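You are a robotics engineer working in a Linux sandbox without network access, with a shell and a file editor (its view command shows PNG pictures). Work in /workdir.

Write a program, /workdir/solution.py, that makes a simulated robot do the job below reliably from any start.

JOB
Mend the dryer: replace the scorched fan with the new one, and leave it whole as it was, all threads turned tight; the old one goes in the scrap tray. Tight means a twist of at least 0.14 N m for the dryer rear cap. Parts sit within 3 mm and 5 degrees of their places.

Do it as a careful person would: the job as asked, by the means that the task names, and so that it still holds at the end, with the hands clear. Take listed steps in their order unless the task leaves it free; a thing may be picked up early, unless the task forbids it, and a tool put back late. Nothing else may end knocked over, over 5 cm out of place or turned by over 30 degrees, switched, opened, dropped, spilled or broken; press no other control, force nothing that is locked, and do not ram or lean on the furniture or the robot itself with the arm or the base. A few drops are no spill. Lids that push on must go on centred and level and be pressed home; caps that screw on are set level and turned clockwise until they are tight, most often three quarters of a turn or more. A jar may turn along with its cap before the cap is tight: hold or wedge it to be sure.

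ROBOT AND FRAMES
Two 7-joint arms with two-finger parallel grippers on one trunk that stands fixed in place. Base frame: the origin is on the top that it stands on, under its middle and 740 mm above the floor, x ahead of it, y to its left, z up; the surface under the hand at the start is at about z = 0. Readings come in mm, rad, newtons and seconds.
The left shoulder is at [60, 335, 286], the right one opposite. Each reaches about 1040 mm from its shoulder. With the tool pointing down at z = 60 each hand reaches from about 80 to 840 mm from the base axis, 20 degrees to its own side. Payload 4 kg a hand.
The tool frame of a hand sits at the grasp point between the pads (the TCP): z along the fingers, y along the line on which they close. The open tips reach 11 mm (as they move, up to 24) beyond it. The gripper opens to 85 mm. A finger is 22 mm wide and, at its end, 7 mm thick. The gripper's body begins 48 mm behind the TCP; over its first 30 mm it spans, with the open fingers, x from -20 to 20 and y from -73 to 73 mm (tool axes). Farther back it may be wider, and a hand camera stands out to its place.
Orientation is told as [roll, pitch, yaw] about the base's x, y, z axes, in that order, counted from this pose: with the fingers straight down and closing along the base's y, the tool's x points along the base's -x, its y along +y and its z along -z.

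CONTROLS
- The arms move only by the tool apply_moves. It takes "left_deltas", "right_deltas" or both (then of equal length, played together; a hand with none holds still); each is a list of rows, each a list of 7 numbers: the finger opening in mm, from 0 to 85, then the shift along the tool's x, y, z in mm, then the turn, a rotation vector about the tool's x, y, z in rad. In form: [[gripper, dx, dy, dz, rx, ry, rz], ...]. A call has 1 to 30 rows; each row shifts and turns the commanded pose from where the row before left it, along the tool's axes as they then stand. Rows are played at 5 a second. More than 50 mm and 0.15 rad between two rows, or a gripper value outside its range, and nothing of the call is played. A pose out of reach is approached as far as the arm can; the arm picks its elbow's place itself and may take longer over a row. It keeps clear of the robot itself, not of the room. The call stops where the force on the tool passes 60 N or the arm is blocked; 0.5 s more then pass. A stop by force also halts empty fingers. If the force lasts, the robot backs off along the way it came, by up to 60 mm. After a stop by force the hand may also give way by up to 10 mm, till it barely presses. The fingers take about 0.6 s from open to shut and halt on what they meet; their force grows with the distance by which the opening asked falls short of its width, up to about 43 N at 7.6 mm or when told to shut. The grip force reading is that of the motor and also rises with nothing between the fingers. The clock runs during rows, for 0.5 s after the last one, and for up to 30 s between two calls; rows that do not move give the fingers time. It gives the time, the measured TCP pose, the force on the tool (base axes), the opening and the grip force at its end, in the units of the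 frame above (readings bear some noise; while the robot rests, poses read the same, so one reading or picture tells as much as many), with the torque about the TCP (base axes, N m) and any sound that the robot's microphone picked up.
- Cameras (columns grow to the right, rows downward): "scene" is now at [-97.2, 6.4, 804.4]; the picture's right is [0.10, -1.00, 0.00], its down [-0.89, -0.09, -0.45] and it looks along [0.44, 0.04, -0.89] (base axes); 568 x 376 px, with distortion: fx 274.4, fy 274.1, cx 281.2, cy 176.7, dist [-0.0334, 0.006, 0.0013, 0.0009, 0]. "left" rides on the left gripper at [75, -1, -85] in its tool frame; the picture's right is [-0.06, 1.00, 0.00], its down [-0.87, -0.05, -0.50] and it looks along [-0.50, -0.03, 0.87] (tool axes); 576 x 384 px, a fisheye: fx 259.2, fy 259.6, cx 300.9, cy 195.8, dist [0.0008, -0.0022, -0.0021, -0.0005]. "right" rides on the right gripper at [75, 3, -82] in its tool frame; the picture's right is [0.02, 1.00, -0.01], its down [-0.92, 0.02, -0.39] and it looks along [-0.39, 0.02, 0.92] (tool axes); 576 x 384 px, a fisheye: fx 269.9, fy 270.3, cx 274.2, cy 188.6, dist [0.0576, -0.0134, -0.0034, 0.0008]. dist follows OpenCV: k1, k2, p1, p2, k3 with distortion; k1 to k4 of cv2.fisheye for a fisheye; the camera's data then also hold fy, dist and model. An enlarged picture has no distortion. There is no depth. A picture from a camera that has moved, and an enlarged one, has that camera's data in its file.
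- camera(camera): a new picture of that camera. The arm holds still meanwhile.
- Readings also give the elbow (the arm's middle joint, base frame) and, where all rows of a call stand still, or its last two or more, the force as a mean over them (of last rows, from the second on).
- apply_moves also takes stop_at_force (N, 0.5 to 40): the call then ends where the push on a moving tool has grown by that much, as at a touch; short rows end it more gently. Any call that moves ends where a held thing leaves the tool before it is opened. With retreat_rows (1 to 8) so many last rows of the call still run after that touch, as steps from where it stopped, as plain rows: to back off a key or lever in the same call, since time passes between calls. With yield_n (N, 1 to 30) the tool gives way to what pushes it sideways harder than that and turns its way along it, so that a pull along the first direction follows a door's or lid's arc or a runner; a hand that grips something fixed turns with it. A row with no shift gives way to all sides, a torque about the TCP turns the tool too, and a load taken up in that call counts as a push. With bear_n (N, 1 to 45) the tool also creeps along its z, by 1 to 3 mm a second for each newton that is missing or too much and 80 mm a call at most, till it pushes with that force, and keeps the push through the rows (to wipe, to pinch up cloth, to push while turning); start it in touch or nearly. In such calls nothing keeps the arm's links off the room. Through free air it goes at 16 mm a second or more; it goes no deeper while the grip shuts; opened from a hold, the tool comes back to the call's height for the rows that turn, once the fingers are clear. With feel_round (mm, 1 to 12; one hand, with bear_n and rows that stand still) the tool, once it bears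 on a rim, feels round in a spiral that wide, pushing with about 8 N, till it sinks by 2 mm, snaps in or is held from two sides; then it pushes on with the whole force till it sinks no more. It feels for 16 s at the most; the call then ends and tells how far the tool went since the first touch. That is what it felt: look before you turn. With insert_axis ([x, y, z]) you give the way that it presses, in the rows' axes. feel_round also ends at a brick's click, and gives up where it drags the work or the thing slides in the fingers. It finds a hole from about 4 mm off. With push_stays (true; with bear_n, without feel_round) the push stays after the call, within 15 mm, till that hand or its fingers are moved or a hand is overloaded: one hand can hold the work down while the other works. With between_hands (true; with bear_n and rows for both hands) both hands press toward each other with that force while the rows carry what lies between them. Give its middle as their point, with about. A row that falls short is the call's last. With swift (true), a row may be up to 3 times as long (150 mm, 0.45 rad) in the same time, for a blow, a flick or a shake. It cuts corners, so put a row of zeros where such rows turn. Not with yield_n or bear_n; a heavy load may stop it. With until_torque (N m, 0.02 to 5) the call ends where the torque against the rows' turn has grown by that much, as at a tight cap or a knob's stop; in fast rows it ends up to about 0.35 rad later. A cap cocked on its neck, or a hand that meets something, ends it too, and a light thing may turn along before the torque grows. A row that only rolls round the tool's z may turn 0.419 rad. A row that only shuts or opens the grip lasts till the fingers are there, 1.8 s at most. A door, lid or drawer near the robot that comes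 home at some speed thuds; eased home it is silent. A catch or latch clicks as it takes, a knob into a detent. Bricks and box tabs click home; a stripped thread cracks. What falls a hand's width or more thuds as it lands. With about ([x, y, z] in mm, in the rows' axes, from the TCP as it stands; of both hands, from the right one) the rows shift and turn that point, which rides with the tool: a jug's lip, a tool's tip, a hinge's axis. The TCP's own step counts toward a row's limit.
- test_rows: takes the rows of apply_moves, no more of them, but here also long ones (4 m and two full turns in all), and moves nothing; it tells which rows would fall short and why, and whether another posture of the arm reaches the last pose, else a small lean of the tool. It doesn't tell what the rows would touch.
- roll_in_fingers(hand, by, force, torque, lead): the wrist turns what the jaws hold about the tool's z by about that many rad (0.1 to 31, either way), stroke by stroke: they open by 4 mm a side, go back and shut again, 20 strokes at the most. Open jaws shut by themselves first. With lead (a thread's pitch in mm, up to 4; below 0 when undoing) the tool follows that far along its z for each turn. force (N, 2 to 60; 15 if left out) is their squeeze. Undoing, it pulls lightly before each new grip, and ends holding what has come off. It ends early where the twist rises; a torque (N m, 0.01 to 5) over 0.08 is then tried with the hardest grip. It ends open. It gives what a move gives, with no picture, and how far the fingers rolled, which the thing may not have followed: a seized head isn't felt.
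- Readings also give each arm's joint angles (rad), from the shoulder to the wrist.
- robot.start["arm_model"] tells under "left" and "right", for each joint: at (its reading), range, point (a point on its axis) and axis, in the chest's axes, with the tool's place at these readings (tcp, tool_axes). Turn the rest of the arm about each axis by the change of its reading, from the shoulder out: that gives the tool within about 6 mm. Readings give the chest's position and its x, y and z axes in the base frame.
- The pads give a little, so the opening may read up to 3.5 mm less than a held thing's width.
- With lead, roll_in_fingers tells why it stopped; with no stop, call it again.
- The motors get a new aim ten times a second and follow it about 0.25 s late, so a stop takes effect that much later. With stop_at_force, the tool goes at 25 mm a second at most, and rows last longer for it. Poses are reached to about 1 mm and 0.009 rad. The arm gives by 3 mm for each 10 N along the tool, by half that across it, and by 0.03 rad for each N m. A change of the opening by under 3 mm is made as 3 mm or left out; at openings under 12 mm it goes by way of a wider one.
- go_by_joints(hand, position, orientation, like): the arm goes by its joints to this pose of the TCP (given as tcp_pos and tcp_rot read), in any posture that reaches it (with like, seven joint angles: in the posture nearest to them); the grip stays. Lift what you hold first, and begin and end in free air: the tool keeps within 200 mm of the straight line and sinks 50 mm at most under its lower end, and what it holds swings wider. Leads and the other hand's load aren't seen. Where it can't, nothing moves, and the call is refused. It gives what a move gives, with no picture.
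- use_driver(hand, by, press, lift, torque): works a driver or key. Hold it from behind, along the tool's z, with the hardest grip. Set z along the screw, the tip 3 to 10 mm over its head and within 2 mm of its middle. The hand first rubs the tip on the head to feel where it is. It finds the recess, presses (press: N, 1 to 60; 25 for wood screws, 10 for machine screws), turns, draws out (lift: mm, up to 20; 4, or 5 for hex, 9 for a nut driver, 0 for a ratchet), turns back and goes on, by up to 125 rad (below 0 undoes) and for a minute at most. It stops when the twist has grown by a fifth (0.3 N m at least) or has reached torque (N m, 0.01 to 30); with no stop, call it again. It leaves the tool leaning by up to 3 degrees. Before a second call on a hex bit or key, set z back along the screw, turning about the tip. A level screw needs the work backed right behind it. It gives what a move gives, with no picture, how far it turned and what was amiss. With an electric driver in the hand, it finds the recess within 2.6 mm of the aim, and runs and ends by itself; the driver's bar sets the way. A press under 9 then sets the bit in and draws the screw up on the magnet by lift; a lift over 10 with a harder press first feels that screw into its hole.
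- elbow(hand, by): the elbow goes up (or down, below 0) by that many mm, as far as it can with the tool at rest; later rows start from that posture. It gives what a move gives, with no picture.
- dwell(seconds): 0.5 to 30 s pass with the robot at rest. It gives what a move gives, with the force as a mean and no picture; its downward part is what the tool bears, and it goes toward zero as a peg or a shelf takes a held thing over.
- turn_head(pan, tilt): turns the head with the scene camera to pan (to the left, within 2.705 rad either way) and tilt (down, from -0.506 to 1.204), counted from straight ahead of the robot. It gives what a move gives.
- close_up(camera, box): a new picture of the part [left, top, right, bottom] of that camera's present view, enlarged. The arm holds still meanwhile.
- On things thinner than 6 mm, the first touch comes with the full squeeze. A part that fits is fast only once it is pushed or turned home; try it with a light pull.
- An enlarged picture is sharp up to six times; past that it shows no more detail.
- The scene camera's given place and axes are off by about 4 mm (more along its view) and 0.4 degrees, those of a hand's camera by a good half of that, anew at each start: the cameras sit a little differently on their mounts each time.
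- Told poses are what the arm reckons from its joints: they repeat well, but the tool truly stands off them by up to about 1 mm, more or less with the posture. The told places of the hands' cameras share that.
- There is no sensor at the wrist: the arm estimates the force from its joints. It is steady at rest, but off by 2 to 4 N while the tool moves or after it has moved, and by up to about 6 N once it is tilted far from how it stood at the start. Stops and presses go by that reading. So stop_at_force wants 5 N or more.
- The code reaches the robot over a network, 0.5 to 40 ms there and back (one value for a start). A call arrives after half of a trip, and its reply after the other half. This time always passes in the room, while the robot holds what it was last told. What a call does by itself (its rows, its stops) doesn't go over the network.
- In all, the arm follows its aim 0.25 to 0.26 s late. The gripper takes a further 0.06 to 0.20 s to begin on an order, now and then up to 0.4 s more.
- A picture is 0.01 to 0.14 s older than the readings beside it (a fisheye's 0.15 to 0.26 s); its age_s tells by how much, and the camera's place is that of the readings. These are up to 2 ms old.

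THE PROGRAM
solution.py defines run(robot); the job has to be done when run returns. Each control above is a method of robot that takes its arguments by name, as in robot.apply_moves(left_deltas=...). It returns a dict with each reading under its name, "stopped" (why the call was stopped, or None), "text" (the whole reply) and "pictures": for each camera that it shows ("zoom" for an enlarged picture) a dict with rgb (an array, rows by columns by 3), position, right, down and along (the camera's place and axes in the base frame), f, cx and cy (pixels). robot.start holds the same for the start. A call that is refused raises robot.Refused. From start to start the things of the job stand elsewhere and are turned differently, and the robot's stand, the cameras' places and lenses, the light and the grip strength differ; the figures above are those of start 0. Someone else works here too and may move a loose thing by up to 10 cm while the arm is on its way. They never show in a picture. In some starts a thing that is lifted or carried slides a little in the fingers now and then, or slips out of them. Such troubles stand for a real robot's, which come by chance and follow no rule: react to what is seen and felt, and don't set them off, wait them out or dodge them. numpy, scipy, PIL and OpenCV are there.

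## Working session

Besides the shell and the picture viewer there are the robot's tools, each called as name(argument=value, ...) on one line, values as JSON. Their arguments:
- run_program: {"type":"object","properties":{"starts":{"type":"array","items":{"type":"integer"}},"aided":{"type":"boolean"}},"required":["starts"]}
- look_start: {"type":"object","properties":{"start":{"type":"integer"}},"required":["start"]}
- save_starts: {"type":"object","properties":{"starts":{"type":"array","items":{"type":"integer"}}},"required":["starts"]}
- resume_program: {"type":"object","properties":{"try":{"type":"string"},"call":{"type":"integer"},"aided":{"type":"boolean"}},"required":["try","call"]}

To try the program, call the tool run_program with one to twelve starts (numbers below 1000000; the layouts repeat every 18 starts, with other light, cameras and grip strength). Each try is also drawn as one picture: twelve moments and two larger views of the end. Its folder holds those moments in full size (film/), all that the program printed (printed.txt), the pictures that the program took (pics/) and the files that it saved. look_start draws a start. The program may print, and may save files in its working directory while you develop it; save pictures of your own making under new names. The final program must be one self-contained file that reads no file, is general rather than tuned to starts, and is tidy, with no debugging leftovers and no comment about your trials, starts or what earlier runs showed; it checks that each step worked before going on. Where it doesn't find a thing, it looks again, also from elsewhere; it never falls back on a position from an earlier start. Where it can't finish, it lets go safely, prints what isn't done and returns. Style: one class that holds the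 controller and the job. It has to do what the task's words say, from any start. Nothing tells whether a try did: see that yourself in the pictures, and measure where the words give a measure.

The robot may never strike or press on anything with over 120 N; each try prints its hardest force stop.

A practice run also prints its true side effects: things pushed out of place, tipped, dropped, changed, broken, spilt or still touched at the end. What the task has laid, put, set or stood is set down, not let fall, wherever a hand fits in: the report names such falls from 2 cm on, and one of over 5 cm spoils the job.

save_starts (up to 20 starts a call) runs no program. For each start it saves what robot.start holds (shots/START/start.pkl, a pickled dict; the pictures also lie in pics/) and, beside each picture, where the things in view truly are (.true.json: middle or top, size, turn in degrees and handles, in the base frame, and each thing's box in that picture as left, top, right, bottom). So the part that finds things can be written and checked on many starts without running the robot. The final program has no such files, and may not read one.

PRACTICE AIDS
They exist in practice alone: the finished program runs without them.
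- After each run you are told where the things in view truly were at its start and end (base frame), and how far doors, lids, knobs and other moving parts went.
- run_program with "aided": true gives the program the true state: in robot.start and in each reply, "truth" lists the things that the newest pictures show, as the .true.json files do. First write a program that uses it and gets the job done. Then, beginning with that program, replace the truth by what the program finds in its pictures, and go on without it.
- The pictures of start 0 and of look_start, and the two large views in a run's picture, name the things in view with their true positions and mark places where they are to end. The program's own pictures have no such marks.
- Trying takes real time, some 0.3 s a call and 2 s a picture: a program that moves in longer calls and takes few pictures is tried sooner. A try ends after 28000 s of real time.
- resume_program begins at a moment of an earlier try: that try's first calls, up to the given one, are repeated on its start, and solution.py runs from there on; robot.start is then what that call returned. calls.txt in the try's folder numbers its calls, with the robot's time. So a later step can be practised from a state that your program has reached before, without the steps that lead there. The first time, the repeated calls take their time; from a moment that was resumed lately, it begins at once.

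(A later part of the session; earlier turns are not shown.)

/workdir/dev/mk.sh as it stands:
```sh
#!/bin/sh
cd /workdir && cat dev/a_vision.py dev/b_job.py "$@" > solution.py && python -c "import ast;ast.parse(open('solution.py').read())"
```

```bash
cd /workdir && sed -n 400,800p dev/b_job.py; cat dev/c_debug.py; cat dev/lg.sh
```

```text
        pose = self.pose()
        return make_view(picture, pose[:3], attitude(pose), self.now['right_grip_width'], self.trim)

    def look(self):
        self.rest()
        view = self.view_of(self.robot.camera(camera='right')['pictures']['right'])
        if self.held:
            part = self.held.part
            centre = view.tcp + view.tool @ middle(part, self.held)
            size = view.focal[0] * (part.radius + 8) / np.linalg.norm(centre - view.origin)
            cv2.circle(view.clear, np.int32(pixels(view, centre)), int(size), 0, -1)
        return view

    def zoom(self, point, field):
        """An enlarged view about field mm wide around a point."""
        self.rest()
        pose, first = self.pose(), self.first_view
        point = first.tcp + first.tool @ attitude(pose).T @ (point - pose[:3])
        half = np.clip(first.focal[0] * field / np.linalg.norm(point - first.origin) / 2, 40, 150)
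        x, y = np.clip(pixels(first, point), half, np.array(first.clear.shape[::-1]) - half)
        box = [int(round(edge)) for edge in (x - half, y - half, x + half, y + half)]
        return self.view_of(self.robot.close_up(camera='right', box=box)['pictures']['zoom'])

    def survey(self):
        """Takes three pictures, an L apart, from each of four places over the table."""
        self.grip(85)
        self.trim, self.survey_views = np.zeros(6), []
        for x, y, yaw in ((220, -80, 0), (220, 130, 0), (220, 150, -1.57), (180, -110, -1.57)):
            for dx, dy in ((60, 0), (0, 0), (0, 60)):
                self.move([eased(make_pose([x + dx, y + dy, LOOKOUT], yaw))])
                self.survey_views.append(self.look())

    def measure_dryer(self):
        """Finds the cap's top by sight from all round and by touch, and with it the camera's trim and the parts' size."""
        sights = [(view, ray) for view in self.survey_views if (ray := find_rings(view)) is not None]
        if len(sights) < 4:
            raise RuntimeError('the cap is not to be seen')
        top, _ = meeting_point(sights)
        model, sights, ranges = make_parts(1)[0], [], []
        for height, turn in ((110, 1.57), (25, 1.57), (25, 0), (25, -1.57), (110, -1.57)):
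            self.move([eased(make_pose(top + height * UP, easy_yaw(top) + turn))])
            view = self.zoom(top, 90)
            ray = top - view.origin
            seeds = (ray + lattice(range(-8, 9), range(-8, 9), [0]).reshape(-1, 1, 3)) / np.arange(0.86, 1.2, 0.02)[:, None]
            place = fit(model, [view], view.origin + seeds.reshape(-1, 3), UP, [*(0.5 * view.axes.T[:2]), 0.01 * ray], slack=0.5, tries=1)
            if place.share < 0.6:
                raise RuntimeError('the cap is not where it seemed to be')
            sights.append((view, unit(place.top - view.origin)))
            ranges.append(np.linalg.norm(place.top - view.origin))
        top, _ = meeting_point(sights)
        self.grip(14)
        self.settle(make_pose(top + 36 * UP, easy_yaw(top)))
        self.touch(24, 1)
        self.dryer, self.trim = meeting_point(sights, self.pose()[2] - fingertip(0))
        self.shift(20 * UP, 10)
        size = np.median([np.linalg.norm(self.dryer - view.origin - view.tool @ self.trim[:3]) / distance
                          for (view, _), distance in zip(sights, ranges)])
        self.parts = self.cap, self.filter, self.old_fan, self.new_fan = make_parts(size)
        self.high = self.dryer[2] + 75

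    def map_room(self):
        views = [trimmed(view, self.trim) for view in self.survey_views]
        cloud = np.vstack([relief(views[i + 1], [views[i], views[i + 2]]) for i in range(0, len(views), 3)])
        cloud = cloud[cloud[:, 2] > self.table + 38]
        self.wall = find_wall(cloud)
        self.obstacles = np.vstack([robot_body(), np.insert(thin_out(cloud, 14), 3, 5, axis=1),
                                    rod(self.dryer * (1 - UP), self.dryer - 30 * UP, 38)])
        self.free = sum(sample(view, bare(view), plan_grid(self.table)) for view in views) >= 3
        self.tray = find_tray(views, self.table)
        if self.tray is None:
            self.locate_tray()

    def lookouts(self, near):
        """Views from above: first over the given point, then from ever farther round it."""
        spots = lattice([60, 200, 340, 480], np.arange(-400, 330, 180), [LOOKOUT]).reshape(-1, 3)
        for spot in [np.r_[near[:2], self.high], *sorted(spots, key=lambda spot: np.linalg.norm(spot - near))]:
            for turn in (0, 1.2, -1.2):
                pose = eased(make_pose(spot, easy_yaw(spot) + turn))
                if self.room([pose], 85) > 0.8 and self.can_follow(self.route(pose)):
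                    self.travel(pose)
                    if not self.held:
                        self.grip(85)
                    yield self.look()
                    break

    def locate(self, part):
        """Finds a loose part, however it lies, and returns the view that shows it.

        A place that is new has to be seen from two sides, unless the whole search yields no better.
        """
        grid, allowed = plan_grid(0), cv2.dilate(np.uint8(self.free), disc(55 / CELL))
        for x, y, _, radius in np.vstack([self.obstacles[self.obstacles[:, 2] < 10], self.loose_things(part)]):
            allowed[np.hypot(grid[..., 0] - x, grid[..., 1] - y) < radius] = 0
        known, sightings = [part.place] if part.place else [], []
        for view in self.lookouts(part.place.top if part.place else self.dryer):
            spots = [middle(part, place) for place in known if sample(view, view.clear, place.top[None, None]).all()]
            fresh = []
            for spot in spots + likely_spots(part, view, self.table, allowed):
                close = self.zoom(spot, 2 * part.radius + 70)
                place = fit_lying(part, [close], spot, self.table)
                if shows(close, part, place):
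                    if any(np.linalg.norm(place.top - other.top) < 15 and place.axis @ other.axis > 0.9 for other in known):
                        part.place = place
                        return close
                    fresh.append(place)
                    sightings.append((place, close))
            known += fresh
        if not sightings:
            raise RuntimeError(f'the {part.name} is nowhere to be seen')
        part.place, close = max(sightings, key=lambda sighting: sighting[0].share)
        return close

    def locate_tray(self):
        for view in self.lookouts(self.tray.middle if self.tray else self.dryer):
            if tray := find_tray([view], self.table):
                self.tray = tray
                return
        raise RuntimeError('the tray is nowhere to be seen')

    def tray_is_below(self):
        view, steps = self.look(), np.linspace(-0.85, 0.85, 20)
        floor = self.tray.middle + 15 * UP + lattice(steps, steps, [0])[:, :, 0, :2] * self.tray.half @ self.tray.ways
        seen = sample(view, view.clear, floor) > 0
        return is_red(sample(view, view.rgb, floor))[seen].sum() >= 0.9 * seen.sum()

    def look_into_dryer(self, part):
        """The place of a part on the dryer's axis, or None if it is not there."""
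        for turn in (0, 0.8):
            self.travel(make_pose(self.dryer + 40 * UP, easy_yaw(self.dryer) + turn))
            self.grip(85)
            depth = 0 if part is self.cap else 12 if part.is_fan else 6
            view = self.zoom(self.dryer - (depth + 5) * UP, 2 * part.radius + 35)
            seeds = self.dryer + np.outer(np.arange(-5, 12) - depth, UP)
            place = fit(part, [view], seeds, UP, 0.7 * UP, slack=0.7)
            if shows(view, part, place):
                return place
        return None

    # Planning

    def loose_things(self, but=None):
        """The tray's rim and the parts on the table, as balls."""
        balls = [[*middle(part, part.place), part.radius + 3] for part in self.parts
                 if part.place and not part.on_dryer and part is not but]
        if self.tray:
            corners = self.tray.middle + 23 * UP + np.array([(1, 1), (1, -1), (-1, -1), (-1, 1)]) * self.tray.half @ self.tray.ways
            balls += [ball for i in range(4) for ball in rod(corners[i - 1], corners[i], 2)]
        return np.reshape(balls, (-1, 4))

    def room(self, poses, opening, but=None):
        """The least share, up to 1, of the wanted gaps that the hand keeps in these poses."""
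        balls, boxes = np.vstack([self.obstacles, self.loose_things(but)]), hand_boxes(opening)
        centres = np.c_[boxes[:, :2].mean(1), np.zeros(len(boxes)), boxes[:, 3:5].mean(1)]
        halves, share = boxes[:, [1, 2, 4]] - centres, 1.0
        for pose in poses:
            tool = attitude(pose)
            local = (balls[:, :3] - pose[:3]) @ tool
            near = (np.hypot(local[:, 0], local[:, 1]) - balls[:, 3] < 130) & (local[:, 2] - balls[:, 3] < 35)
            outside = np.maximum(np.abs(local[near, None] - centres) - halves, 0)
            gaps = (np.linalg.norm(outside, axis=2) - balls[near, 3:]).min(0, initial=np.inf)
            for first, (normal, offset) in ((0, self.wall), (2, (UP, self.table - 15))):
                to_plane = (pose[:3] + centres @ tool.T) @ normal - offset - halves @ np.abs(normal @ tool)
                gaps[first:] = np.minimum(gaps, to_plane)[first:]
            share = min(share, (gaps / boxes[:, 5]).min())
        return share

    def route(self, goal):
        """The poses on the way to a goal: up over the dryer's height, across and down."""
        start = self.pose()
        if np.abs(goal - start)[:2].max() < 6 and (np.abs(goal - start)[3:].max() < 0.1 or min(start[2], goal[2]) > self.high - 45):
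            return [goal]
        count = 2 + int(max(np.linalg.norm((goal - start)[:2]) / 90, np.abs(goal - start)[3:].max() / 0.45))
        ways = [[eased(np.r_[pose[:2], max(pose[2], height), pose[3:]]) for pose in np.linspace(start, goal, count)]
                for height in (self.high, LOOKOUT)]
        return max(ways, key=lambda way: self.room([shifted(pose, -20 * UP) for pose in way], 85)) + [goal]

    def can_follow(self, poses):
        rows = make_rows([self.pose(), *poses], self.opening, 500, 2.5)
        return 'every row is in reach' in self.robot.test_rows(right_deltas=rows)['text']

    def approach(self, options, opening, part, stand_off):
        """Goes to the stand-off of the cheapest option that has room and is in reach; returns its tag.

        An option is (cost, poses, tag): the first pose is the goal, further ones must be possible too.
        """
        queue = [(cost, number, None, poses, tag) for number, (cost, poses, tag) in enumerate(options)]
        heapq.heapify(queue)
        while queue:
            cost, number, room, poses, tag = heapq.heappop(queue)
            goal = stand_off(poses[0])
            if room is None:
                way = list(poses)
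                for hover in map(stand_off, poses):
                    way += [hover, *np.linspace(hover, eased(np.r_[hover[:2], self.high, hover[3:]]), 6)[1:]]
                if within_reach(way) and (room := self.room(way, opening, part)) > 0.1:
                    heapq.heappush(queue, (cost + 3 * (1 - room) ** 2 + 0.5 * (1 - room), number, room, poses, tag))
            elif self.can_follow([*self.route(goal), poses[0]]):
                *way, _ = self.route(goal)
                self.move(way)
                self.raise_elbow()
                if room < 1 and not self.held:
                    self.grip(opening)
                if self.move([goal], **({'stop_at_force': 15} if room < 0.7 else {})):
                    raise RuntimeError('the hand met something on its way down')
                return tag
        raise RuntimeError(f'there is no room for the hand with the {part.name}')

    # Moving

    def pose(self, hand='right'):
        """The measured pose, its yaw counted on through the last joint's range."""
        point = np.array(self.now[hand + '_tcp_pos'], float)
        turn = Rotation.from_euler('xyz', self.now[hand + '_tcp_rot'])
        upright = turn.apply(UP)
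        lean = unit(np.cross(UP, upright)) * np.arccos(min(1, upright[2]))
        yaw = (Rotation.from_rotvec(-lean) * turn).as_rotvec()[2]
        roll = self.now[hand + '_joint angles'][6] * (1 if hand == 'right' else -1)
        return np.r_[point, np.unwrap([easy_yaw(point, hand) + roll, yaw])[1], lean[:2]]

    def play(self, rows, hand='right', **options):
        """Plays rows; returns whether the touch or the twist that was asked for ended them."""
        for first in range(0, len(rows), 30):
            self.now = self.robot.apply_moves(**{hand + '_deltas': rows[first:first + 30]}, **options)
            self.heard += str(self.now.get('heard', ''))
            stopped = self.now['stopped'] or ''
            if self.held and ('left the tool' in stopped or self.now['right_grip_width'] < self.opening + 1):
                part, self.held = self.held.part, None
                part.place = SimpleNamespace(top=np.r_[self.pose()[:2], self.table], axis=UP)
                raise RuntimeError(f'the {part.name} slipped out of the fingers')
            if stopped and 'asked' not in stopped:
                raise RuntimeError(stopped)
            if stopped:
                return True
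        return False

    def move(self, poses, step=30, **options):
        return self.play(make_rows([self.pose(), *poses], self.opening, step, 0.12), **options)

    def shift(self, shift, step):
        self.move([shifted(self.pose(), shift)], step)

    def roll(self, angle, step, lead=0, **options):
        """Turns the upright hand clockwise, following a thread of this lead."""
        start = self.pose()
        goal = start - [0, 0, lead * angle / (2 * np.pi), angle, 0, 0]
        return self.play(make_rows([start, goal], self.opening, 30, step), **options)

    def rest(self, rows=1, **options):
        self.play([[self.opening, 0, 0, 0, 0, 0, 0]] * rows, **options)

    def bear(self, force, **options):
        self.rest(12, bear_n=force, **options)

    def settle(self, goal):
        """Moves to a pose closely. The joints stick over short steps, so each correction takes a run-up."""
        self.move([goal], 15)
        for _ in range(6):
            error = goal - self.pose()
            if (np.abs(error) < [0.45, 0.45, 0.8, 0.02, 0.007, 0.007]).all():
                return
            self.move([backed(goal - 0.4 * error, 3), goal - 0.4 * error])
        if np.abs(goal - self.pose())[:3].max() > 2:
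            raise RuntimeError('the hand does not get to its place')

    def travel(self, goal):
        self.move(self.route(goal))
        self.raise_elbow()

    def raise_elbow(self):
        """Brings the elbow back up if it has swung out to the side, where the wall may be."""
        out = unit((backed(self.pose(), HAND)[:3] - SHOULDER['right']) * (1 - UP))
        if abs(np.cross(out, self.now['right_elbow'] - SHOULDER['right'])[2]) > 90:
            self.now = self.robot.elbow(hand='right', by=100)

    def touch(self, depth, step=2):
        """Lowers the hand till it is stopped twice at the same height."""
        goal = shifted(self.pose(), -depth * UP)
        for _ in range(6):
            height = self.pose()[2]
            if not self.move([shifted(self.pose(), (goal[2] - height) * UP)], step, stop_at_force=6):
                break
            if height - self.pose()[2] < 1:
                return
        raise RuntimeError('the hand found nothing to rest on')

    def grip(self, opening):
        opening = float(np.clip(opening, 0, 85))
        if opening != self.opening:
            self.opening = opening
            self.rest(3)

    def clamp(self, part, width):
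        self.grip(width - part.squeeze)
        if abs(self.now['right_grip_width'] - width) > 2.5:
            raise RuntimeError(f'the fingers missed the {part.name}')

    def let_go(self):
        self.grip(self.now['right_grip_width'] + 12)

    def withdraw(self):
        """Frees the fingers of whatever is not being carried, and backs away."""
        pose = self.pose()
        if not self.held:
            self.let_go()
        if pose[2] < self.high - 10:
            self.move([eased(shifted(pose, 45 * UP) if self.held else backed(pose, 45))], 10)

    def stow_left_arm(self):
        """Swings the left arm round its shoulder, out of the right arm's way."""
        start, shoulder = self.pose('left'), SHOULDER['left'] * (1 - UP)
        bearing, reach = easy_yaw(start, 'left') + np.pi, np.linalg.norm(start[:2] - shoulder[:2])
        poses = [start]
        for share in np.linspace(0, 1, 7):
            angle = bearing + (2.1 - bearing) * share
            point = shoulder + (reach + (480 - reach) * share ** 2) * level(angle) + 430 * UP
            poses.append(make_pose(point, angle - np.pi + (start[3] - bearing + np.pi) * (1 - share / 2)))
        self.play(make_rows(poses, 85, 40, 0.14), 'left')


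def run(robot):
    DryerRepair(robot).run()


# ---- development logging ----
import pickle, traceback, time as _time, sys as _sys
_log = open('log.txt', 'w', buffering=1)
_N = {'cap': 'dryer rear cap', 'filter': 'dryer filter', 'old fan': 'scorched fan', 'new fan': 'new fan'}
_S = SimpleNamespace(n=0, job=None, truth={}, depth=0)
def _r(a, n=1): return np.round(np.asarray(a, float), n).tolist()
def _w(*a): print(' ' * _S.depth, *a, file=_log)
def _who():
    return '/'.join(f.name for f in traceback.extract_stack()[-9:-2] if hasattr(DryerRepair, f.name) and f.name not in ('play', 'move', 'run', 'attempt'))[-40:]
def _err(part, place):
    t = _S.truth.get(_N[part.name])
    return '' if t is None or place is None else f"ERR {_r(middle(part, place) - t['centre'])} tilt {np.degrees(np.arccos(np.clip(place.axis[2],-1,1))):.0f}/{t.get('tilt')}"
class _Robot:
    def __init__(s, robot): s.r = robot; s.start = robot.start; s.Refused = robot.Refused
    def __getattr__(s, name):
        def call(**k):
            r = getattr(s.r, name)(**k)
            if r.get('truth'): _S.truth = {t['name']: t for t in r['truth'] if 'centre' in t}
            if 'right_tcp_pos' in r:
                p = np.array(r['right_tcp_pos']); R = Rotation.from_euler('xyz', r['right_tcp_rot']).as_matrix() @ DOWN
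                w = unit((p - HAND * R[:, 2] - SHOULDER['right']) * (1 - UP)); e = np.cross(w, r['right_elbow'] - SHOULDER['right'])[2]
                h = ''; j = _S.job
                if j and j.held and _N[j.held.part.name] in _S.truth:
                    t = _S.truth[_N[j.held.part.name]]; h = f"held-err {_r(middle(j.held.part, j.held) - (t['centre'] - p) @ R)}"
                _w(f"{r['time']:.0f} {_who()}", r['right_tcp_pos'], 'F', r['right_wrist_force'], 'Tz', r['right_torque'][2], 'g', r['right_grip_width'], r['right_grasp_force'], 'q', _r(r['right_joint angles'][4:]), f'e{e:.0f}',
                   {a: b for a, b in k.items() if 'deltas' not in a} or '', 'STOP ' + r['stopped'][11:75] if r['stopped'] else '', 'HEARD ' + str(r['heard']) if r.get('heard') else '', 'SHORT' if any('reach' in x for x in r) else '', h)
            elif name == 'test_rows' and 'every row' not in r['text']: _w('test fails', _who(), r['text'][:150].replace('\n', ' '))
            return r
        return call
_view_of = DryerRepair.view_of
def _view(self, picture):
    v = _view_of(self, picture); v.n = _S.n
    pickle.dump(dict(cam=picture, frame=(v.tcp, v.tool), width=self.now['right_grip_width'], trim=self.trim, truth=list(_S.truth.values()), size=getattr(self, 'cap', None) and self.cap.radius / 28.6), open(f'{_S.n:03d}.pkl', 'wb')); _S.n += 1
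    return v
DryerRepair.view_of = _view
_shows = shows
def shows(view, part, place):
    ok = _shows(view, part, place); (h,), (c,) = support(part, [view], place.top[None], place.axis[None], 0.5)
    _w('SEE', view.n, part.name, ok, f'{h / max(c, 25):.2f} share {place.share:.2f} colour', has_colour(part, view, place), _r(place.top), _r(place.axis, 2), f'foot {place.top[2] - drop(part, place.axis):.1f}', _err(part, place)); return ok
def _wrap(name, after=None):
    f = getattr(DryerRepair, name)
    def g(self, *a, **k):
        _w('>', name, *[x.name if hasattr(x, 'name') else x for x in a if hasattr(x, 'name') or isinstance(x, str)]); _S.depth += 1; t = _time.process_time()
        try:
            out = f(self, *a, **k)
            if after: _w('<', name, after(self, out), f'{_time.process_time() - t:.1f}s')
            return out
        except RuntimeError as e:
            if not hasattr(e, 'told'): e.told = 1; _w('TROUBLE', e)
            raise
        finally: _S.depth -= 1
    setattr(DryerRepair, name, g)
for _n in ('attempt', 'take_off', 'pick', 'park', 'locate', 'screw_on', 'unscrew'): _wrap(_n)
_wrap('measure_dryer', lambda s, o: (_r(s.dryer), _r(s.trim, 4), round(s.cap.radius / 28.6, 3), _S.truth.get('dryer rear cap')))
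def _map(s, o):
    pickle.dump(dict(obstacles=s.obstacles, free=s.free, wall=s.wall, tray=s.tray, dryer=s.dryer), open('map.pkl', 'wb'))
    return round(np.degrees(np.arctan2(-s.wall[0][1], -s.wall[0][0]))), int(s.wall[1]), _r(s.tray.middle), len(s.obstacles), s.table
_wrap('map_room', _map)
_wrap('approach', lambda s, o: (_r(o, 2), 'room', round(s.room([s.pose()], s.now['right_grip_width']), 2)))
_wrap('has_slid', lambda s, o: (o, _r(s.held.top), _r(s.held.axis, 3), 'fit', _r((_S.fit.top - s.pose()[:3]) @ attitude(s.pose())), _r(_S.fit.axis @ attitude(s.pose()), 3), round(_S.fit.share, 2), _S.n - 1))
_fit = fit
def fit(*a, **k):
    _S.fit = _fit(*a, **k); return _S.fit
def run(robot):
    _S.job = DryerRepair(_Robot(robot)); t = _time.process_time()
    try: _S.job.run()
    except Exception: print(traceback.format_exc()[-1200:])
    _w('cpu', _time.process_time() - t)
#!/bin/sh
# lg.sh run-dir pattern before after
grep -v "rest \[.*e-\?[0-9]* *\(held-err.*\)\?$" $1/log.txt | grep -B${3:-0} -A${4:-0} -E "$2" | sed -e 's/, /,/g' -e 's/np.float64//g' -e 's/(right hand): the//' -e 's/  */ /g' | cut -c1-${5:-170}
```

```bash
cd /workdir && dev/mk.sh dev/c_debug.py && wc -l solution.py && df -h . | tail -1
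```

```text
1155 solution.py
/dev/vda        252G  3.9G   78G   5% /
```

run_program(starts=[2,3,4,5,6,7], aided=true)

```text
start 2: the program ran to its end; ended at 513 s after 357 calls; force stops 0; side effects: none; picture: runs/025_start2/film.png
truly, at the start (base frame, mm): new fan middle [205.0, 290.0, 3.0], turned -54.0 degrees; dryer rear cap middle [214.0, 104.0, 172.0], turned -101.0 degrees; scrap tray top [88.0, -188.0, -3.0], turned -109.0 degrees; dryer repair leaflet middle [461.0, 210.0, 120.0], turned -112.0 degrees
truly, at the end (base frame, mm): new fan middle [214.0, 104.0, 172.0], turned -61.0 degrees; dryer rear cap middle [214.0, 104.0, 172.0], turned -67.0 degrees; scorched fan middle [79.0, -188.0, 7.0], turned -147.0 degrees; scrap tray top [88.0, -188.0, -3.0], turned -109.0 degrees; scrap tray middle [88.0, -188.0, 7.0], turned -109.0 degrees; comb nozzle box middle [408.0, -378.0, 44.0], turned -102.0 degrees
The dryer is mended.

start 3: the program ran to its end; ended at 477 s after 345 calls; force stops 0; side effects: none; picture: runs/025_start3/film.png
truly, at the start (base frame, mm): new fan middle [260.0, 313.0, 4.0], turned -155.0 degrees; dryer rear cap middle [347.0, 173.0, 160.0], turned 24.0 degrees; scrap tray top [262.0, -104.0, -2.0], turned -111.0 degrees; dryer repair leaflet middle [579.0, 433.0, 128.0], turned -91.0 degrees; scrap tray middle [262.0, -104.0, 8.0], turned -111.0 degrees
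truly, at the end (base frame, mm): new fan middle [347.0, 173.0, 160.0], turned -169.0 degrees; dryer rear cap middle [347.0, 173.0, 159.0], turned -14.0 degrees; scorched fan middle [263.0, -103.0, 8.0], turned -122.0 degrees; scrap tray top [262.0, -104.0, -2.0], turned -111.0 degrees; scrap tray middle [262.0, -104.0, 8.0], turned -111.0 degrees; comb nozzle box middle [563.0, -245.0, 43.0], turned -146.0 degrees
The dryer is mended.

start 4: the program ran to its end; ended at 616 s after 438 calls; force stops 0; side effects: none; picture: runs/025_start4/film.png
truly, at the start (base frame, mm): new fan middle [197.0, 270.0, 10.0], turned 51.0 degrees; dryer rear cap middle [148.0, 99.0, 179.0], turned -176.0 degrees; scrap tray top [66.0, -180.0, 3.0], turned -90.0 degrees; dryer repair leaflet middle [396.0, 392.0, 136.0], turned -104.0 degrees
truly, at the end (base frame, mm): new fan middle [148.0, 99.0, 178.0], turned 103.0 degrees; dryer rear cap middle [148.0, 99.0, 177.0], turned 0.0 degrees; scorched fan middle [76.0, -158.0, 14.0], turned 3.0 degrees; scrap tray top [66.0, -180.0, 3.0], turned -90.0 degrees; scrap tray middle [66.0, -180.0, 13.0], turned -90.0 degrees; comb nozzle box middle [358.0, -338.0, 53.0], turned -131.0 degrees
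Trying to put back the filter: the fingers missed the filter.
Trying to put back the filter: the filter has slid in the fingers.
The dryer is mended.

start 5: the program ran to its end; ended at 514 s after 370 calls; force stops 0; side effects: none; picture: runs/025_start5/film.png
truly, at the start (base frame, mm): new fan middle [209.0, 254.0, 8.0], turned -76.0 degrees; dryer rear cap middle [286.0, 139.0, 162.0], turned -52.0 degrees; scrap tray top [195.0, -137.0, 2.0], turned -87.0 degrees; dryer repair leaflet middle [496.0, 461.0, 133.0], turned -107.0 degrees
truly, at the end (base frame, mm): new fan middle [286.0, 139.0, 160.0], turned -91.0 degrees; dryer rear cap middle [286.0, 139.0, 159.0], turned 42.0 degrees; scorched fan middle [197.0, -136.0, 11.0], turned -129.0 degrees; scrap tray top [195.0, -137.0, 2.0], turned -87.0 degrees; scrap tray middle [195.0, -137.0, 12.0], turned -87.0 degrees; comb nozzle box middle [440.0, -361.0, 45.0], turned -157.0 degrees
The dryer is mended.

start 6: the program ran to its end; ended at 536 s after 374 calls; force stops 0; side effects: none; picture: runs/025_start6/film.png
truly, at the start (base frame, mm): new fan middle [413.0, 197.0, 3.0], turned 104.0 degrees; dryer rear cap middle [308.0, 96.0, 167.0], turned -126.0 degrees; scrap tray top [82.0, -127.0, -3.0], turned -127.0 degrees; dryer repair leaflet middle [628.0, 158.0, 131.0], turned -124.0 degrees
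truly, at the end (base frame, mm): new fan middle [308.0, 96.0, 168.0], turned 107.0 degrees; dryer rear cap middle [308.0, 96.0, 167.0], turned 30.0 degrees; scorched fan middle [68.0, -146.0, 7.0], turned -133.0 degrees; scrap tray top [82.0, -127.0, -3.0], turned -127.0 degrees; scrap tray middle [82.0, -127.0, 7.0], turned -127.0 degrees; comb nozzle box middle [321.0, -379.0, 45.0], turned -107.0 degrees; diffuser nozzle box middle [176.0, -515.0, 59.0], turned -165.0 degrees
The dryer is mended.

start 7: the program ran to its end; ended at 590 s after 441 calls; force stops 0; side effects: none; picture: runs/025_start7/film.png
truly, at the start (base frame, mm): new fan middle [139.0, 197.0, 3.0], turned 61.0 degrees; dryer rear cap middle [186.0, 91.0, 163.0], turned -83.0 degrees; scrap tray top [161.0, -222.0, -3.0], turned -76.0 degrees; dryer repair leaflet middle [348.0, 302.0, 120.0], turned -89.0 degrees; comb nozzle box middle [515.0, -314.0, 30.0], turned 46.0 degrees; diffuser nozzle box middle [511.0, -429.0, 68.0], turned -32.0 degrees
truly, at the end (base frame, mm): new fan middle [186.0, 91.0, 164.0], turned 87.0 degrees; dryer rear cap middle [186.0, 91.0, 163.0], turned -47.0 degrees; scorched fan middle [159.0, -223.0, 7.0], turned -129.0 degrees; scrap tray top [161.0, -222.0, -3.0], turned -76.0 degrees; scrap tray middle [161.0, -222.0, 7.0], turned -76.0 degrees; comb nozzle box middle [515.0, -314.0, 30.0], turned 46.0 degrees; diffuser nozzle box middle [511.0, -429.0, 68.0], turned -32.0 degrees
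Trying to take off the filter: the filter slipped out of the fingers.
Trying to press on the new fan: the fingers missed the new fan.
The dryer is mended.
```

run_program(starts=[8,9,10,11,12,13,14,15,16,17], aided=true)

```text
start 8: the program ran to its end; ended at 567 s after 406 calls; force stops 0; side effects: none; picture: runs/026_start8/film.png
truly, at the start (base frame, mm): new fan middle [176.0, 302.0, 8.0], turned -58.0 degrees; dryer rear cap middle [206.0, 140.0, 182.0], turned -96.0 degrees; scrap tray top [123.0, -158.0, 2.0], turned -95.0 degrees; dryer repair leaflet middle [458.0, 303.0, 141.0], turned -103.0 degrees
truly, at the end (base frame, mm): new fan middle [206.0, 140.0, 183.0], turned -69.0 degrees; dryer rear cap middle [206.0, 140.0, 182.0], turned -25.0 degrees; scorched fan middle [118.0, -161.0, 12.0], turned -165.0 degrees; scrap tray top [123.0, -158.0, 2.0], turned -95.0 degrees; scrap tray middle [123.0, -158.0, 11.0], turned -95.0 degrees; comb nozzle box middle [419.0, -307.0, 24.0], turned -124.0 degrees
Trying to press on the new fan: the fingers missed the new fan.
The dryer is mended.

start 9: the program ran to its end; ended at 523 s after 452 calls; force stops 0; side effects: none; picture: runs/026_start9/film.png
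truly, at the start (base frame, mm): new fan middle [358.0, 101.0, 9.0], turned 80.0 degrees; dryer rear cap middle [269.0, 27.0, 172.0], turned -123.0 degrees; scrap tray top [34.0, -183.0, 3.0], turned -124.0 degrees; dryer repair leaflet middle [550.0, 69.0, 130.0], turned -125.0 degrees; comb nozzle box middle [288.0, -460.0, 53.0], turned -137.0 degrees
truly, at the end (base frame, mm): dryer filter middle [92.0, 241.0, 23.0], turned -175.0 degrees; new fan middle [269.0, 27.0, 173.0], turned 101.0 degrees; dryer rear cap middle [386.0, -228.0, 20.0], turned 59.0 degrees; scorched fan middle [42.0, -185.0, 13.0], turned -16.0 degrees; scrap tray top [34.0, -183.0, 3.0], turned -124.0 degrees
Trying to put back the filter: the filter has slid in the fingers.
Trying to put back the filter: the filter slipped out of the fingers.
Trying to put back the filter: there is no room for the hand with the filter.
Trying to put back the filter: there is no room for the hand with the filter.
Trying to put back the filter: there is no room for the hand with the filter.
Trying to put back the filter: there is no room for the hand with the filter.
Trying to put back the filter: there is no room for the hand with the filter.
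Not done: put back the filter; screw the cap on tight; make sure that the scorched fan is still in the tray.

start 10: the program ran to its end; ended at 564 s after 390 calls; force stops 0; side effects: none; picture: runs/026_start10/film.png
truly, at the start (base frame, mm): new fan middle [154.0, 109.0, 2.0], turned -133.0 degrees; dryer rear cap middle [204.0, 205.0, 158.0], turned -82.0 degrees; scrap tray top [188.0, -84.0, -4.0], turned -79.0 degrees; dryer repair leaflet middle [285.0, 555.0, 130.0], turned -92.0 degrees; comb nozzle box middle [541.0, -142.0, 45.0], turned -101.0 degrees; scrap tray middle [188.0, -84.0, 6.0], turned -79.0 degrees
truly, at the end (base frame, mm): dryer rear cap middle [204.0, 205.0, 158.0], turned -19.0 degrees; scorched fan middle [189.0, -83.0, 6.0], turned -105.0 degrees; scrap tray top [188.0, -84.0, -4.0], turned -79.0 degrees; scrap tray middle [188.0, -84.0, 6.0], turned -79.0 degrees; comb nozzle box middle [541.0, -142.0, 45.0], turned -101.0 degrees
The dryer is mended.

start 11: the program ran to its end; ended at 1828 s after 1504 calls; force stops 0; side effects: none; picture: runs/026_start11/film.png
truly, at the start (base frame, mm): new fan middle [222.0, 340.0, 1.0], turned 43.0 degrees; dryer rear cap middle [283.0, 235.0, 174.0], turned 101.0 degrees; scrap tray top [274.0, -81.0, -5.0], turned -78.0 degrees; dryer repair leaflet middle [494.0, 451.0, 120.0], turned -80.0 degrees; scrap tray middle [274.0, -81.0, 5.0], turned -78.0 degrees; comb nozzle box middle [620.0, -168.0, 16.0], turned -64.0 degrees
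truly, at the end (base frame, mm): dryer filter middle [425.0, -114.0, 7.0], turned -77.0 degrees; new fan middle [283.0, 235.0, 174.0], turned -7.0 degrees; dryer rear cap middle [382.0, -220.0, 13.0], turned 104.0 degrees; scorched fan middle [274.0, -80.0, 5.0], turned -103.0 degrees; scrap tray top [274.0, -81.0, -5.0], turned -78.0 degrees; scrap tray middle [274.0, -81.0, 5.0], turned -78.0 degrees; comb nozzle box middle [620.0, -168.0, 16.0], turned -64.0 degrees; diffuser nozzle box middle [626.0, -294.0, 57.0], turned -61.0 degrees
Trying to put back the filter: the filter cannot be stood upright.
Trying to put back the filter: the filter cannot be stood upright.
Trying to put back the filter: the filter cannot be stood upright.
Trying to put back the filter: the filter cannot be stood upright.
Trying to put back the filter: the filter cannot be stood upright.
Trying to put back the filter: the filter cannot be stood upright.
Trying to put back the filter: the filter cannot be stood upright.
Not done: put back the filter; screw the cap on tight; make sure that the scorched fan is still in the tray.

start 12: the program ran to its end; ended at 304 s after 249 calls; force stops 0; side effects: none; picture: runs/026_start12/film.png
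truly, at the start (base frame, mm): new fan middle [137.0, -53.0, 4.0], turned -143.0 degrees; dryer rear cap middle [167.0, 136.0, 168.0], turned -85.0 degrees; scrap tray top [148.0, -172.0, -3.0], turned -85.0 degrees; comb nozzle box middle [472.0, -266.0, 48.0], turned -57.0 degrees; dryer repair leaflet middle [344.0, 407.0, 121.0], turned -99.0 degrees
truly, at the end (base frame, mm): dryer filter middle [368.0, -92.0, 9.0], turned -124.0 degrees; new fan middle [137.0, -53.0, 4.0], turned -143.0 degrees; dryer rear cap middle [371.0, 22.0, 15.0], turned 112.0 degrees; scorched fan middle [144.0, -173.0, 7.0], turned -124.0 degrees; scrap tray top [148.0, -172.0, -3.0], turned -85.0 degrees; scrap tray middle [148.0, -172.0, 7.0], turned -85.0 degrees
Trying to press on the new fan: there is no room for the hand with the new fan.
Trying to press on the new fan: there is no room for the hand with the new fan.
Trying to press on the new fan: there is no room for the hand with the new fan.
Trying to press on the new fan: there is no room for the hand with the new fan.
Trying to press on the new fan: there is no room for the hand with the new fan.
Trying to press on the new fan: there is no room for the hand with the new fan.
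Trying to press on the new fan: there is no room for the hand with the new fan.
Not done: press on the new fan; put back the filter; screw the cap on tight; make sure that the scorched fan is still in the tray.

start 13: the program ran to its end; ended at 585 s after 394 calls; force stops 0; side effects: none; picture: runs/026_start13/film.png
truly, at the start (base frame, mm): new fan middle [217.0, 108.0, 3.0], turned 32.0 degrees; dryer rear cap middle [312.0, 147.0, 164.0], turned 46.0 degrees; scrap tray top [222.0, -160.0, -3.0], turned -107.0 degrees; dryer repair leaflet middle [462.0, 441.0, 136.0], turned -82.0 degrees; scrap tray middle [222.0, -160.0, 6.0], turned -107.0 degrees
truly, at the end (base frame, mm): new fan middle [312.0, 147.0, 164.0], turned -46.0 degrees; dryer rear cap middle [312.0, 147.0, 164.0], turned 55.0 degrees; scorched fan middle [224.0, -162.0, 7.0], turned -119.0 degrees; scrap tray top [222.0, -160.0, -3.0], turned -107.0 degrees; scrap tray middle [222.0, -160.0, 6.0], turned -107.0 degrees
The dryer is mended.

start 14: the program ran to its end; ended at 586 s after 420 calls; force stops 0; side effects: none; picture: runs/026_start14/film.png
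truly, at the start (base frame, mm): new fan middle [357.0, 135.0, 7.0], turned -119.0 degrees; dryer rear cap middle [259.0, 26.0, 181.0], turned -129.0 degrees; scrap tray top [30.0, -180.0, 0.0], turned -118.0 degrees
truly, at the end (base frame, mm): new fan middle [259.0, 26.0, 181.0], turned -107.0 degrees; dryer rear cap middle [259.0, 26.0, 181.0], turned -99.0 degrees; scorched fan middle [36.0, -183.0, 11.0], turned -13.0 degrees; scrap tray top [30.0, -180.0, 0.0], turned -118.0 degrees; scrap tray middle [30.0, -180.0, 10.0], turned -118.0 degrees; comb nozzle box middle [221.0, -459.0, 49.0], turned -92.0 degrees
Trying to press on the new fan: stopped in row 12 (right hand): it sank and bears again, or is held from two sides; the commanded pose is now the measured one.
The dryer is mended.

start 15: the program ran to its end; ended at 250 s after 281 calls; force stops 0; side effects: none; picture: runs/026_start15/film.png
truly, at the start (base frame, mm): new fan middle [252.0, 133.0, 7.0], turned -63.0 degrees; dryer rear cap middle [205.0, 9.0, 166.0], turned 163.0 degrees; scrap tray top [6.0, -192.0, 1.0], turned -113.0 degrees; dryer repair leaflet middle [505.0, 93.0, 120.0], turned -119.0 degrees; comb nozzle box middle [215.0, -485.0, 44.0], turned -166.0 degrees
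truly, at the end (base frame, mm): new fan middle [252.0, 133.0, 7.0], turned -63.0 degrees; dryer rear cap middle [205.0, 9.0, 166.0], turned 163.0 degrees; scrap tray top [6.0, -192.0, 1.0], turned -113.0 degrees
Trying to find the dryer and the tray: the cap is not where it seemed to be.
Trying to find the dryer and the tray: the cap is not where it seemed to be.
Trying to find the dryer and the tray: the cap is not where it seemed to be.
Trying to find the dryer and the tray: the cap is not where it seemed to be.
Trying to find the dryer and the tray: the cap is not where it seemed to be.
Trying to find the dryer and the tray: the cap is not where it seemed to be.
Trying to find the dryer and the tray: the cap is not where it seemed to be.
Not done: find the dryer and the tray; take off the cap; take off the filter; put the scorched fan in the tray; press on the new fan; put back the filter; screw the cap on tight; make sure that the scorched fan is still in the tray.

start 16: the program ran to its end; ended at 1627 s after 1392 calls; force stops 0; side effects: none; picture: runs/026_start16/film.png
truly, at the start (base frame, mm): new fan middle [414.0, 125.0, 6.0], turned 126.0 degrees; dryer rear cap middle [311.0, 73.0, 164.0], turned 41.0 degrees; scrap tray top [90.0, -103.0, 0.0], turned -145.0 degrees; dryer repair leaflet middle [620.0, 51.0, 123.0], turned -134.0 degrees
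truly, at the end (base frame, mm): dryer filter middle [196.0, 172.0, 11.0], turned -109.0 degrees; new fan middle [311.0, 73.0, 164.0], turned 171.0 degrees; dryer rear cap middle [373.0, -190.0, 17.0], turned -126.0 degrees; scorched fan middle [109.0, -93.0, 10.0], turned -103.0 degrees; scrap tray top [90.0, -103.0, 0.0], turned -145.0 degrees; scrap tray middle [90.0, -103.0, 10.0], turned -145.0 degrees; dryer repair leaflet middle [620.0, 51.0, 123.0], turned -134.0 degrees
Trying to put back the filter: the filter has slid in the fingers.
Trying to put back the filter: the filter slipped out of the fingers.
Trying to put back the filter: the filter cannot be stood upright.
Trying to put back the filter: the filter cannot be stood upright.
Trying to put back the filter: the filter cannot be stood upright.
Trying to put back the filter: the filter cannot be stood upright.
Trying to put back the filter: the filter cannot be stood upright.
Not done: put back the filter; screw the cap on tight; make sure that the scorched fan is still in the tray.

start 17: the program ran to its end; ended at 676 s after 585 calls; force stops 0; side effects: none; picture: runs/026_start17/film.png
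truly, at the start (base frame, mm): new fan middle [271.0, 199.0, 7.0], turned 27.0 degrees; dryer rear cap middle [191.0, 93.0, 159.0], turned -77.0 degrees; scrap tray top [191.0, -235.0, 2.0], turned -88.0 degrees; comb nozzle box middle [542.0, -280.0, 33.0], turned -146.0 degrees; scrap tray middle [191.0, -235.0, 12.0], turned -88.0 degrees; dryer repair leaflet middle [292.0, 481.0, 126.0], turned -68.0 degrees
truly, at the end (base frame, mm): new fan middle [191.0, 93.0, 160.0], turned -114.0 degrees; dryer rear cap middle [384.0, -429.0, 18.0], turned -125.0 degrees; scorched fan middle [188.0, -234.0, 11.0], turned -115.0 degrees; scrap tray top [191.0, -235.0, 2.0], turned -88.0 degrees; dryer repair leaflet middle [292.0, 481.0, 126.0], turned -68.0 degrees
Trying to press on the new fan: the fingers missed the new fan.
Trying to put back the filter: the filter slipped out of the fingers.
Trying to put back the filter: the filter slipped out of the fingers.
Trying to put back the filter: there is no room for the hand with the filter.
Trying to put back the filter: there is no room for the hand with the filter.
Trying to put back the filter: there is no room for the hand with the filter.
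Trying to put back the filter: there is no room for the hand with the filter.
Trying to put back the filter: there is no room for the hand with the filter.
Not done: put back the filter; screw the cap on tight; make sure that the scorched fan is still in the tray.
```

View /workdir/runs/025_start7/film.png

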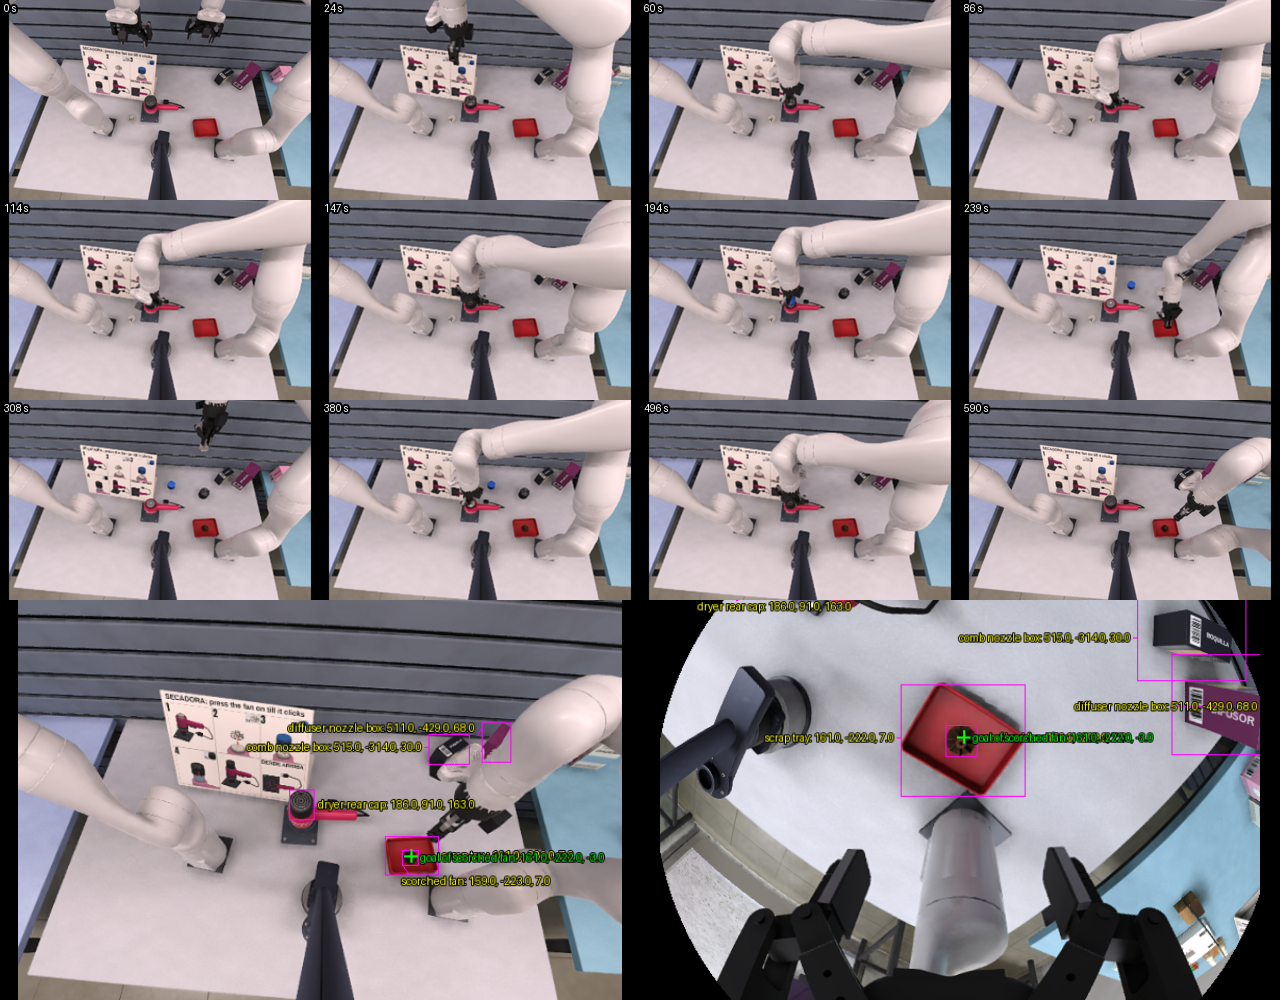

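```bash
cd /workdir && for s in 025_start7 026_start9 026_start16 026_start17; do echo == $s; dev/lg.sh runs/$s "TROUBLE the filter (slipped|has)" 7 0 230; done
```

```text
== 025_start7
 < has_slid (False,[0.1,-0.0,0.5],[-0.002,-0.004,-1.0],'fit',[0.1,-0.0,0.7],[-0.011,-0.004,-1.0],(0.96),23) 0.2s
 196 lay_aside/take_off/lift/shift [186.2,91.5,228.8] F [-0.2,0.4,-0.8] Tz -0.15 g 48.1 18.0 q [0.1,1.1,-0.1] e-41 held-err [1.0,1.0,0.2]
 > park
 > has_slid
 < has_slid (False,[0.1,-0.0,0.5],[-0.002,-0.004,-1.0],'fit',[-0.2,-0.1,0.8],[-0.01,-0.004,-1.0],(0.97),24) 0.3s
 > approach filter
 201 park/set_down/approach [374.3,-70.6,259.9] F [0.1,0.5,0.3] Tz 0.01 g 42.8 0.2 q [0.0,1.2,-0.0] e-13 STOP row 13 held thing left the tool; the commanded HEARD thud held-err [-55.8,49.7,-228.4]
 TROUBLE the filter slipped out of the fingers
== 026_start9
== 026_start16
 > has_slid
 < has_slid (False,[2.1,-0.0,0.7],[0.129,0.005,-0.992],'fit',[1.5,-0.1,1.0],[0.127,0.005,-0.992],(0.87),93) 0.2s
 > approach filter
 579 park/set_down/approach [194.7,169.2,260.3] F [-0.1,1.4,1.3] Tz 0.06 g 47.2 18.9 q [0.1,1.0,-0.1] e-21 held-err [0.7,-0.9,0.8]
 581 park/set_down/approach [193.7,169.6,62.2] F [0.7,1.5,2.7] Tz 0.19 g 47.2 18.8 q [0.1,0.5,-0.1] e-21 held-err [1.0,-1.0,0.9]
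 < approach ([194.32,169.69,23.5,-1.83,0.17,-0.05],'room',(0.71)) 0.1s
 582 fetch/park/set_down/touch [193.6,169.6,49.2] F [0.6,1.4,1.8] Tz 0.11 g 43.3 0.0 q [0.1,0.5,-0.1] e-21 {'stop_at_force': 6} STOP row 7 held thing left the tool; the commanded held-err [-14.0,4.0,-26.0]
 TROUBLE the filter slipped out of the fingers
== 026_start17
```

```bash
cd /workdir && for d in runs/025_* runs/026_*; do echo $d $(dev/lg.sh $d "< map_room" 0 0 100) $(grep cpu $d/log.txt); done
```

```text
runs/025_start2 < map_room (-12,-570,[87.3,-187.4,-4.0],2181,-4.0) 5.0s cpu 26.022965213
runs/025_start3 < map_room (-12,-690,[262.2,-105.0,-4.0],1172,-4.0) 4.6s cpu 24.792739308
runs/025_start4 < map_room (-8,-505,[65.0,-181.2,-4.0],2292,-4.0) 5.0s cpu 31.434063739
runs/025_start5 < map_room (-12,-630,[196.3,-137.4,-4.0],1736,-4.0) 4.9s cpu 24.957966796
runs/025_start6 < map_room (-36,-570,[80.7,-127.4,-4.0],1902,-4.0) 4.9s cpu 25.090300966
runs/025_start7 < map_room (6,-575,[158.1,-215.5,-4.0],1972,-4.0) 5.1s cpu 35.622969315999995
runs/026_start10 < map_room (8,-610,[186.9,-82.1,-4.0],1874,-4.0) 3.8s cpu 27.298824045
runs/026_start11 < map_room (9,-700,[273.7,-80.1,-4.0],1594,-4.0) 3.7s cpu 125.83684758000001
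runs/026_start12 < map_room (5,-555,[147.7,-172.4,-4.0],1892,-4.0) 3.8s cpu 20.203098549
runs/026_start13 < map_room (0,-690,[221.1,-160.4,-4.0],1773,-4.0) 3.9s cpu 26.490752651999998
runs/026_start14 < map_room (-38,-560,[28.7,-179.1,-4.0],1981,-4.0) 4.0s cpu 30.110591557
runs/026_start15 cpu 19.567658443
runs/026_start16 < map_room (-41,-560,[90.2,-103.3,-4.0],2073,-4.0) 3.9s cpu 118.58664930799999
runs/026_start17 < map_room (13,-585,[192.0,-236.3,-4.0],1942,-4.0) 4.1s cpu 48.374184240999995
runs/026_start8 < map_room (-8,-570,[122.4,-158.4,-4.0],1886,-4.0) 4.2s cpu 29.239460049
runs/026_start9 < map_room (-33,-585,[33.3,-183.8,-4.0],1771,-4.0) 3.8s cpu 37.141118675
```

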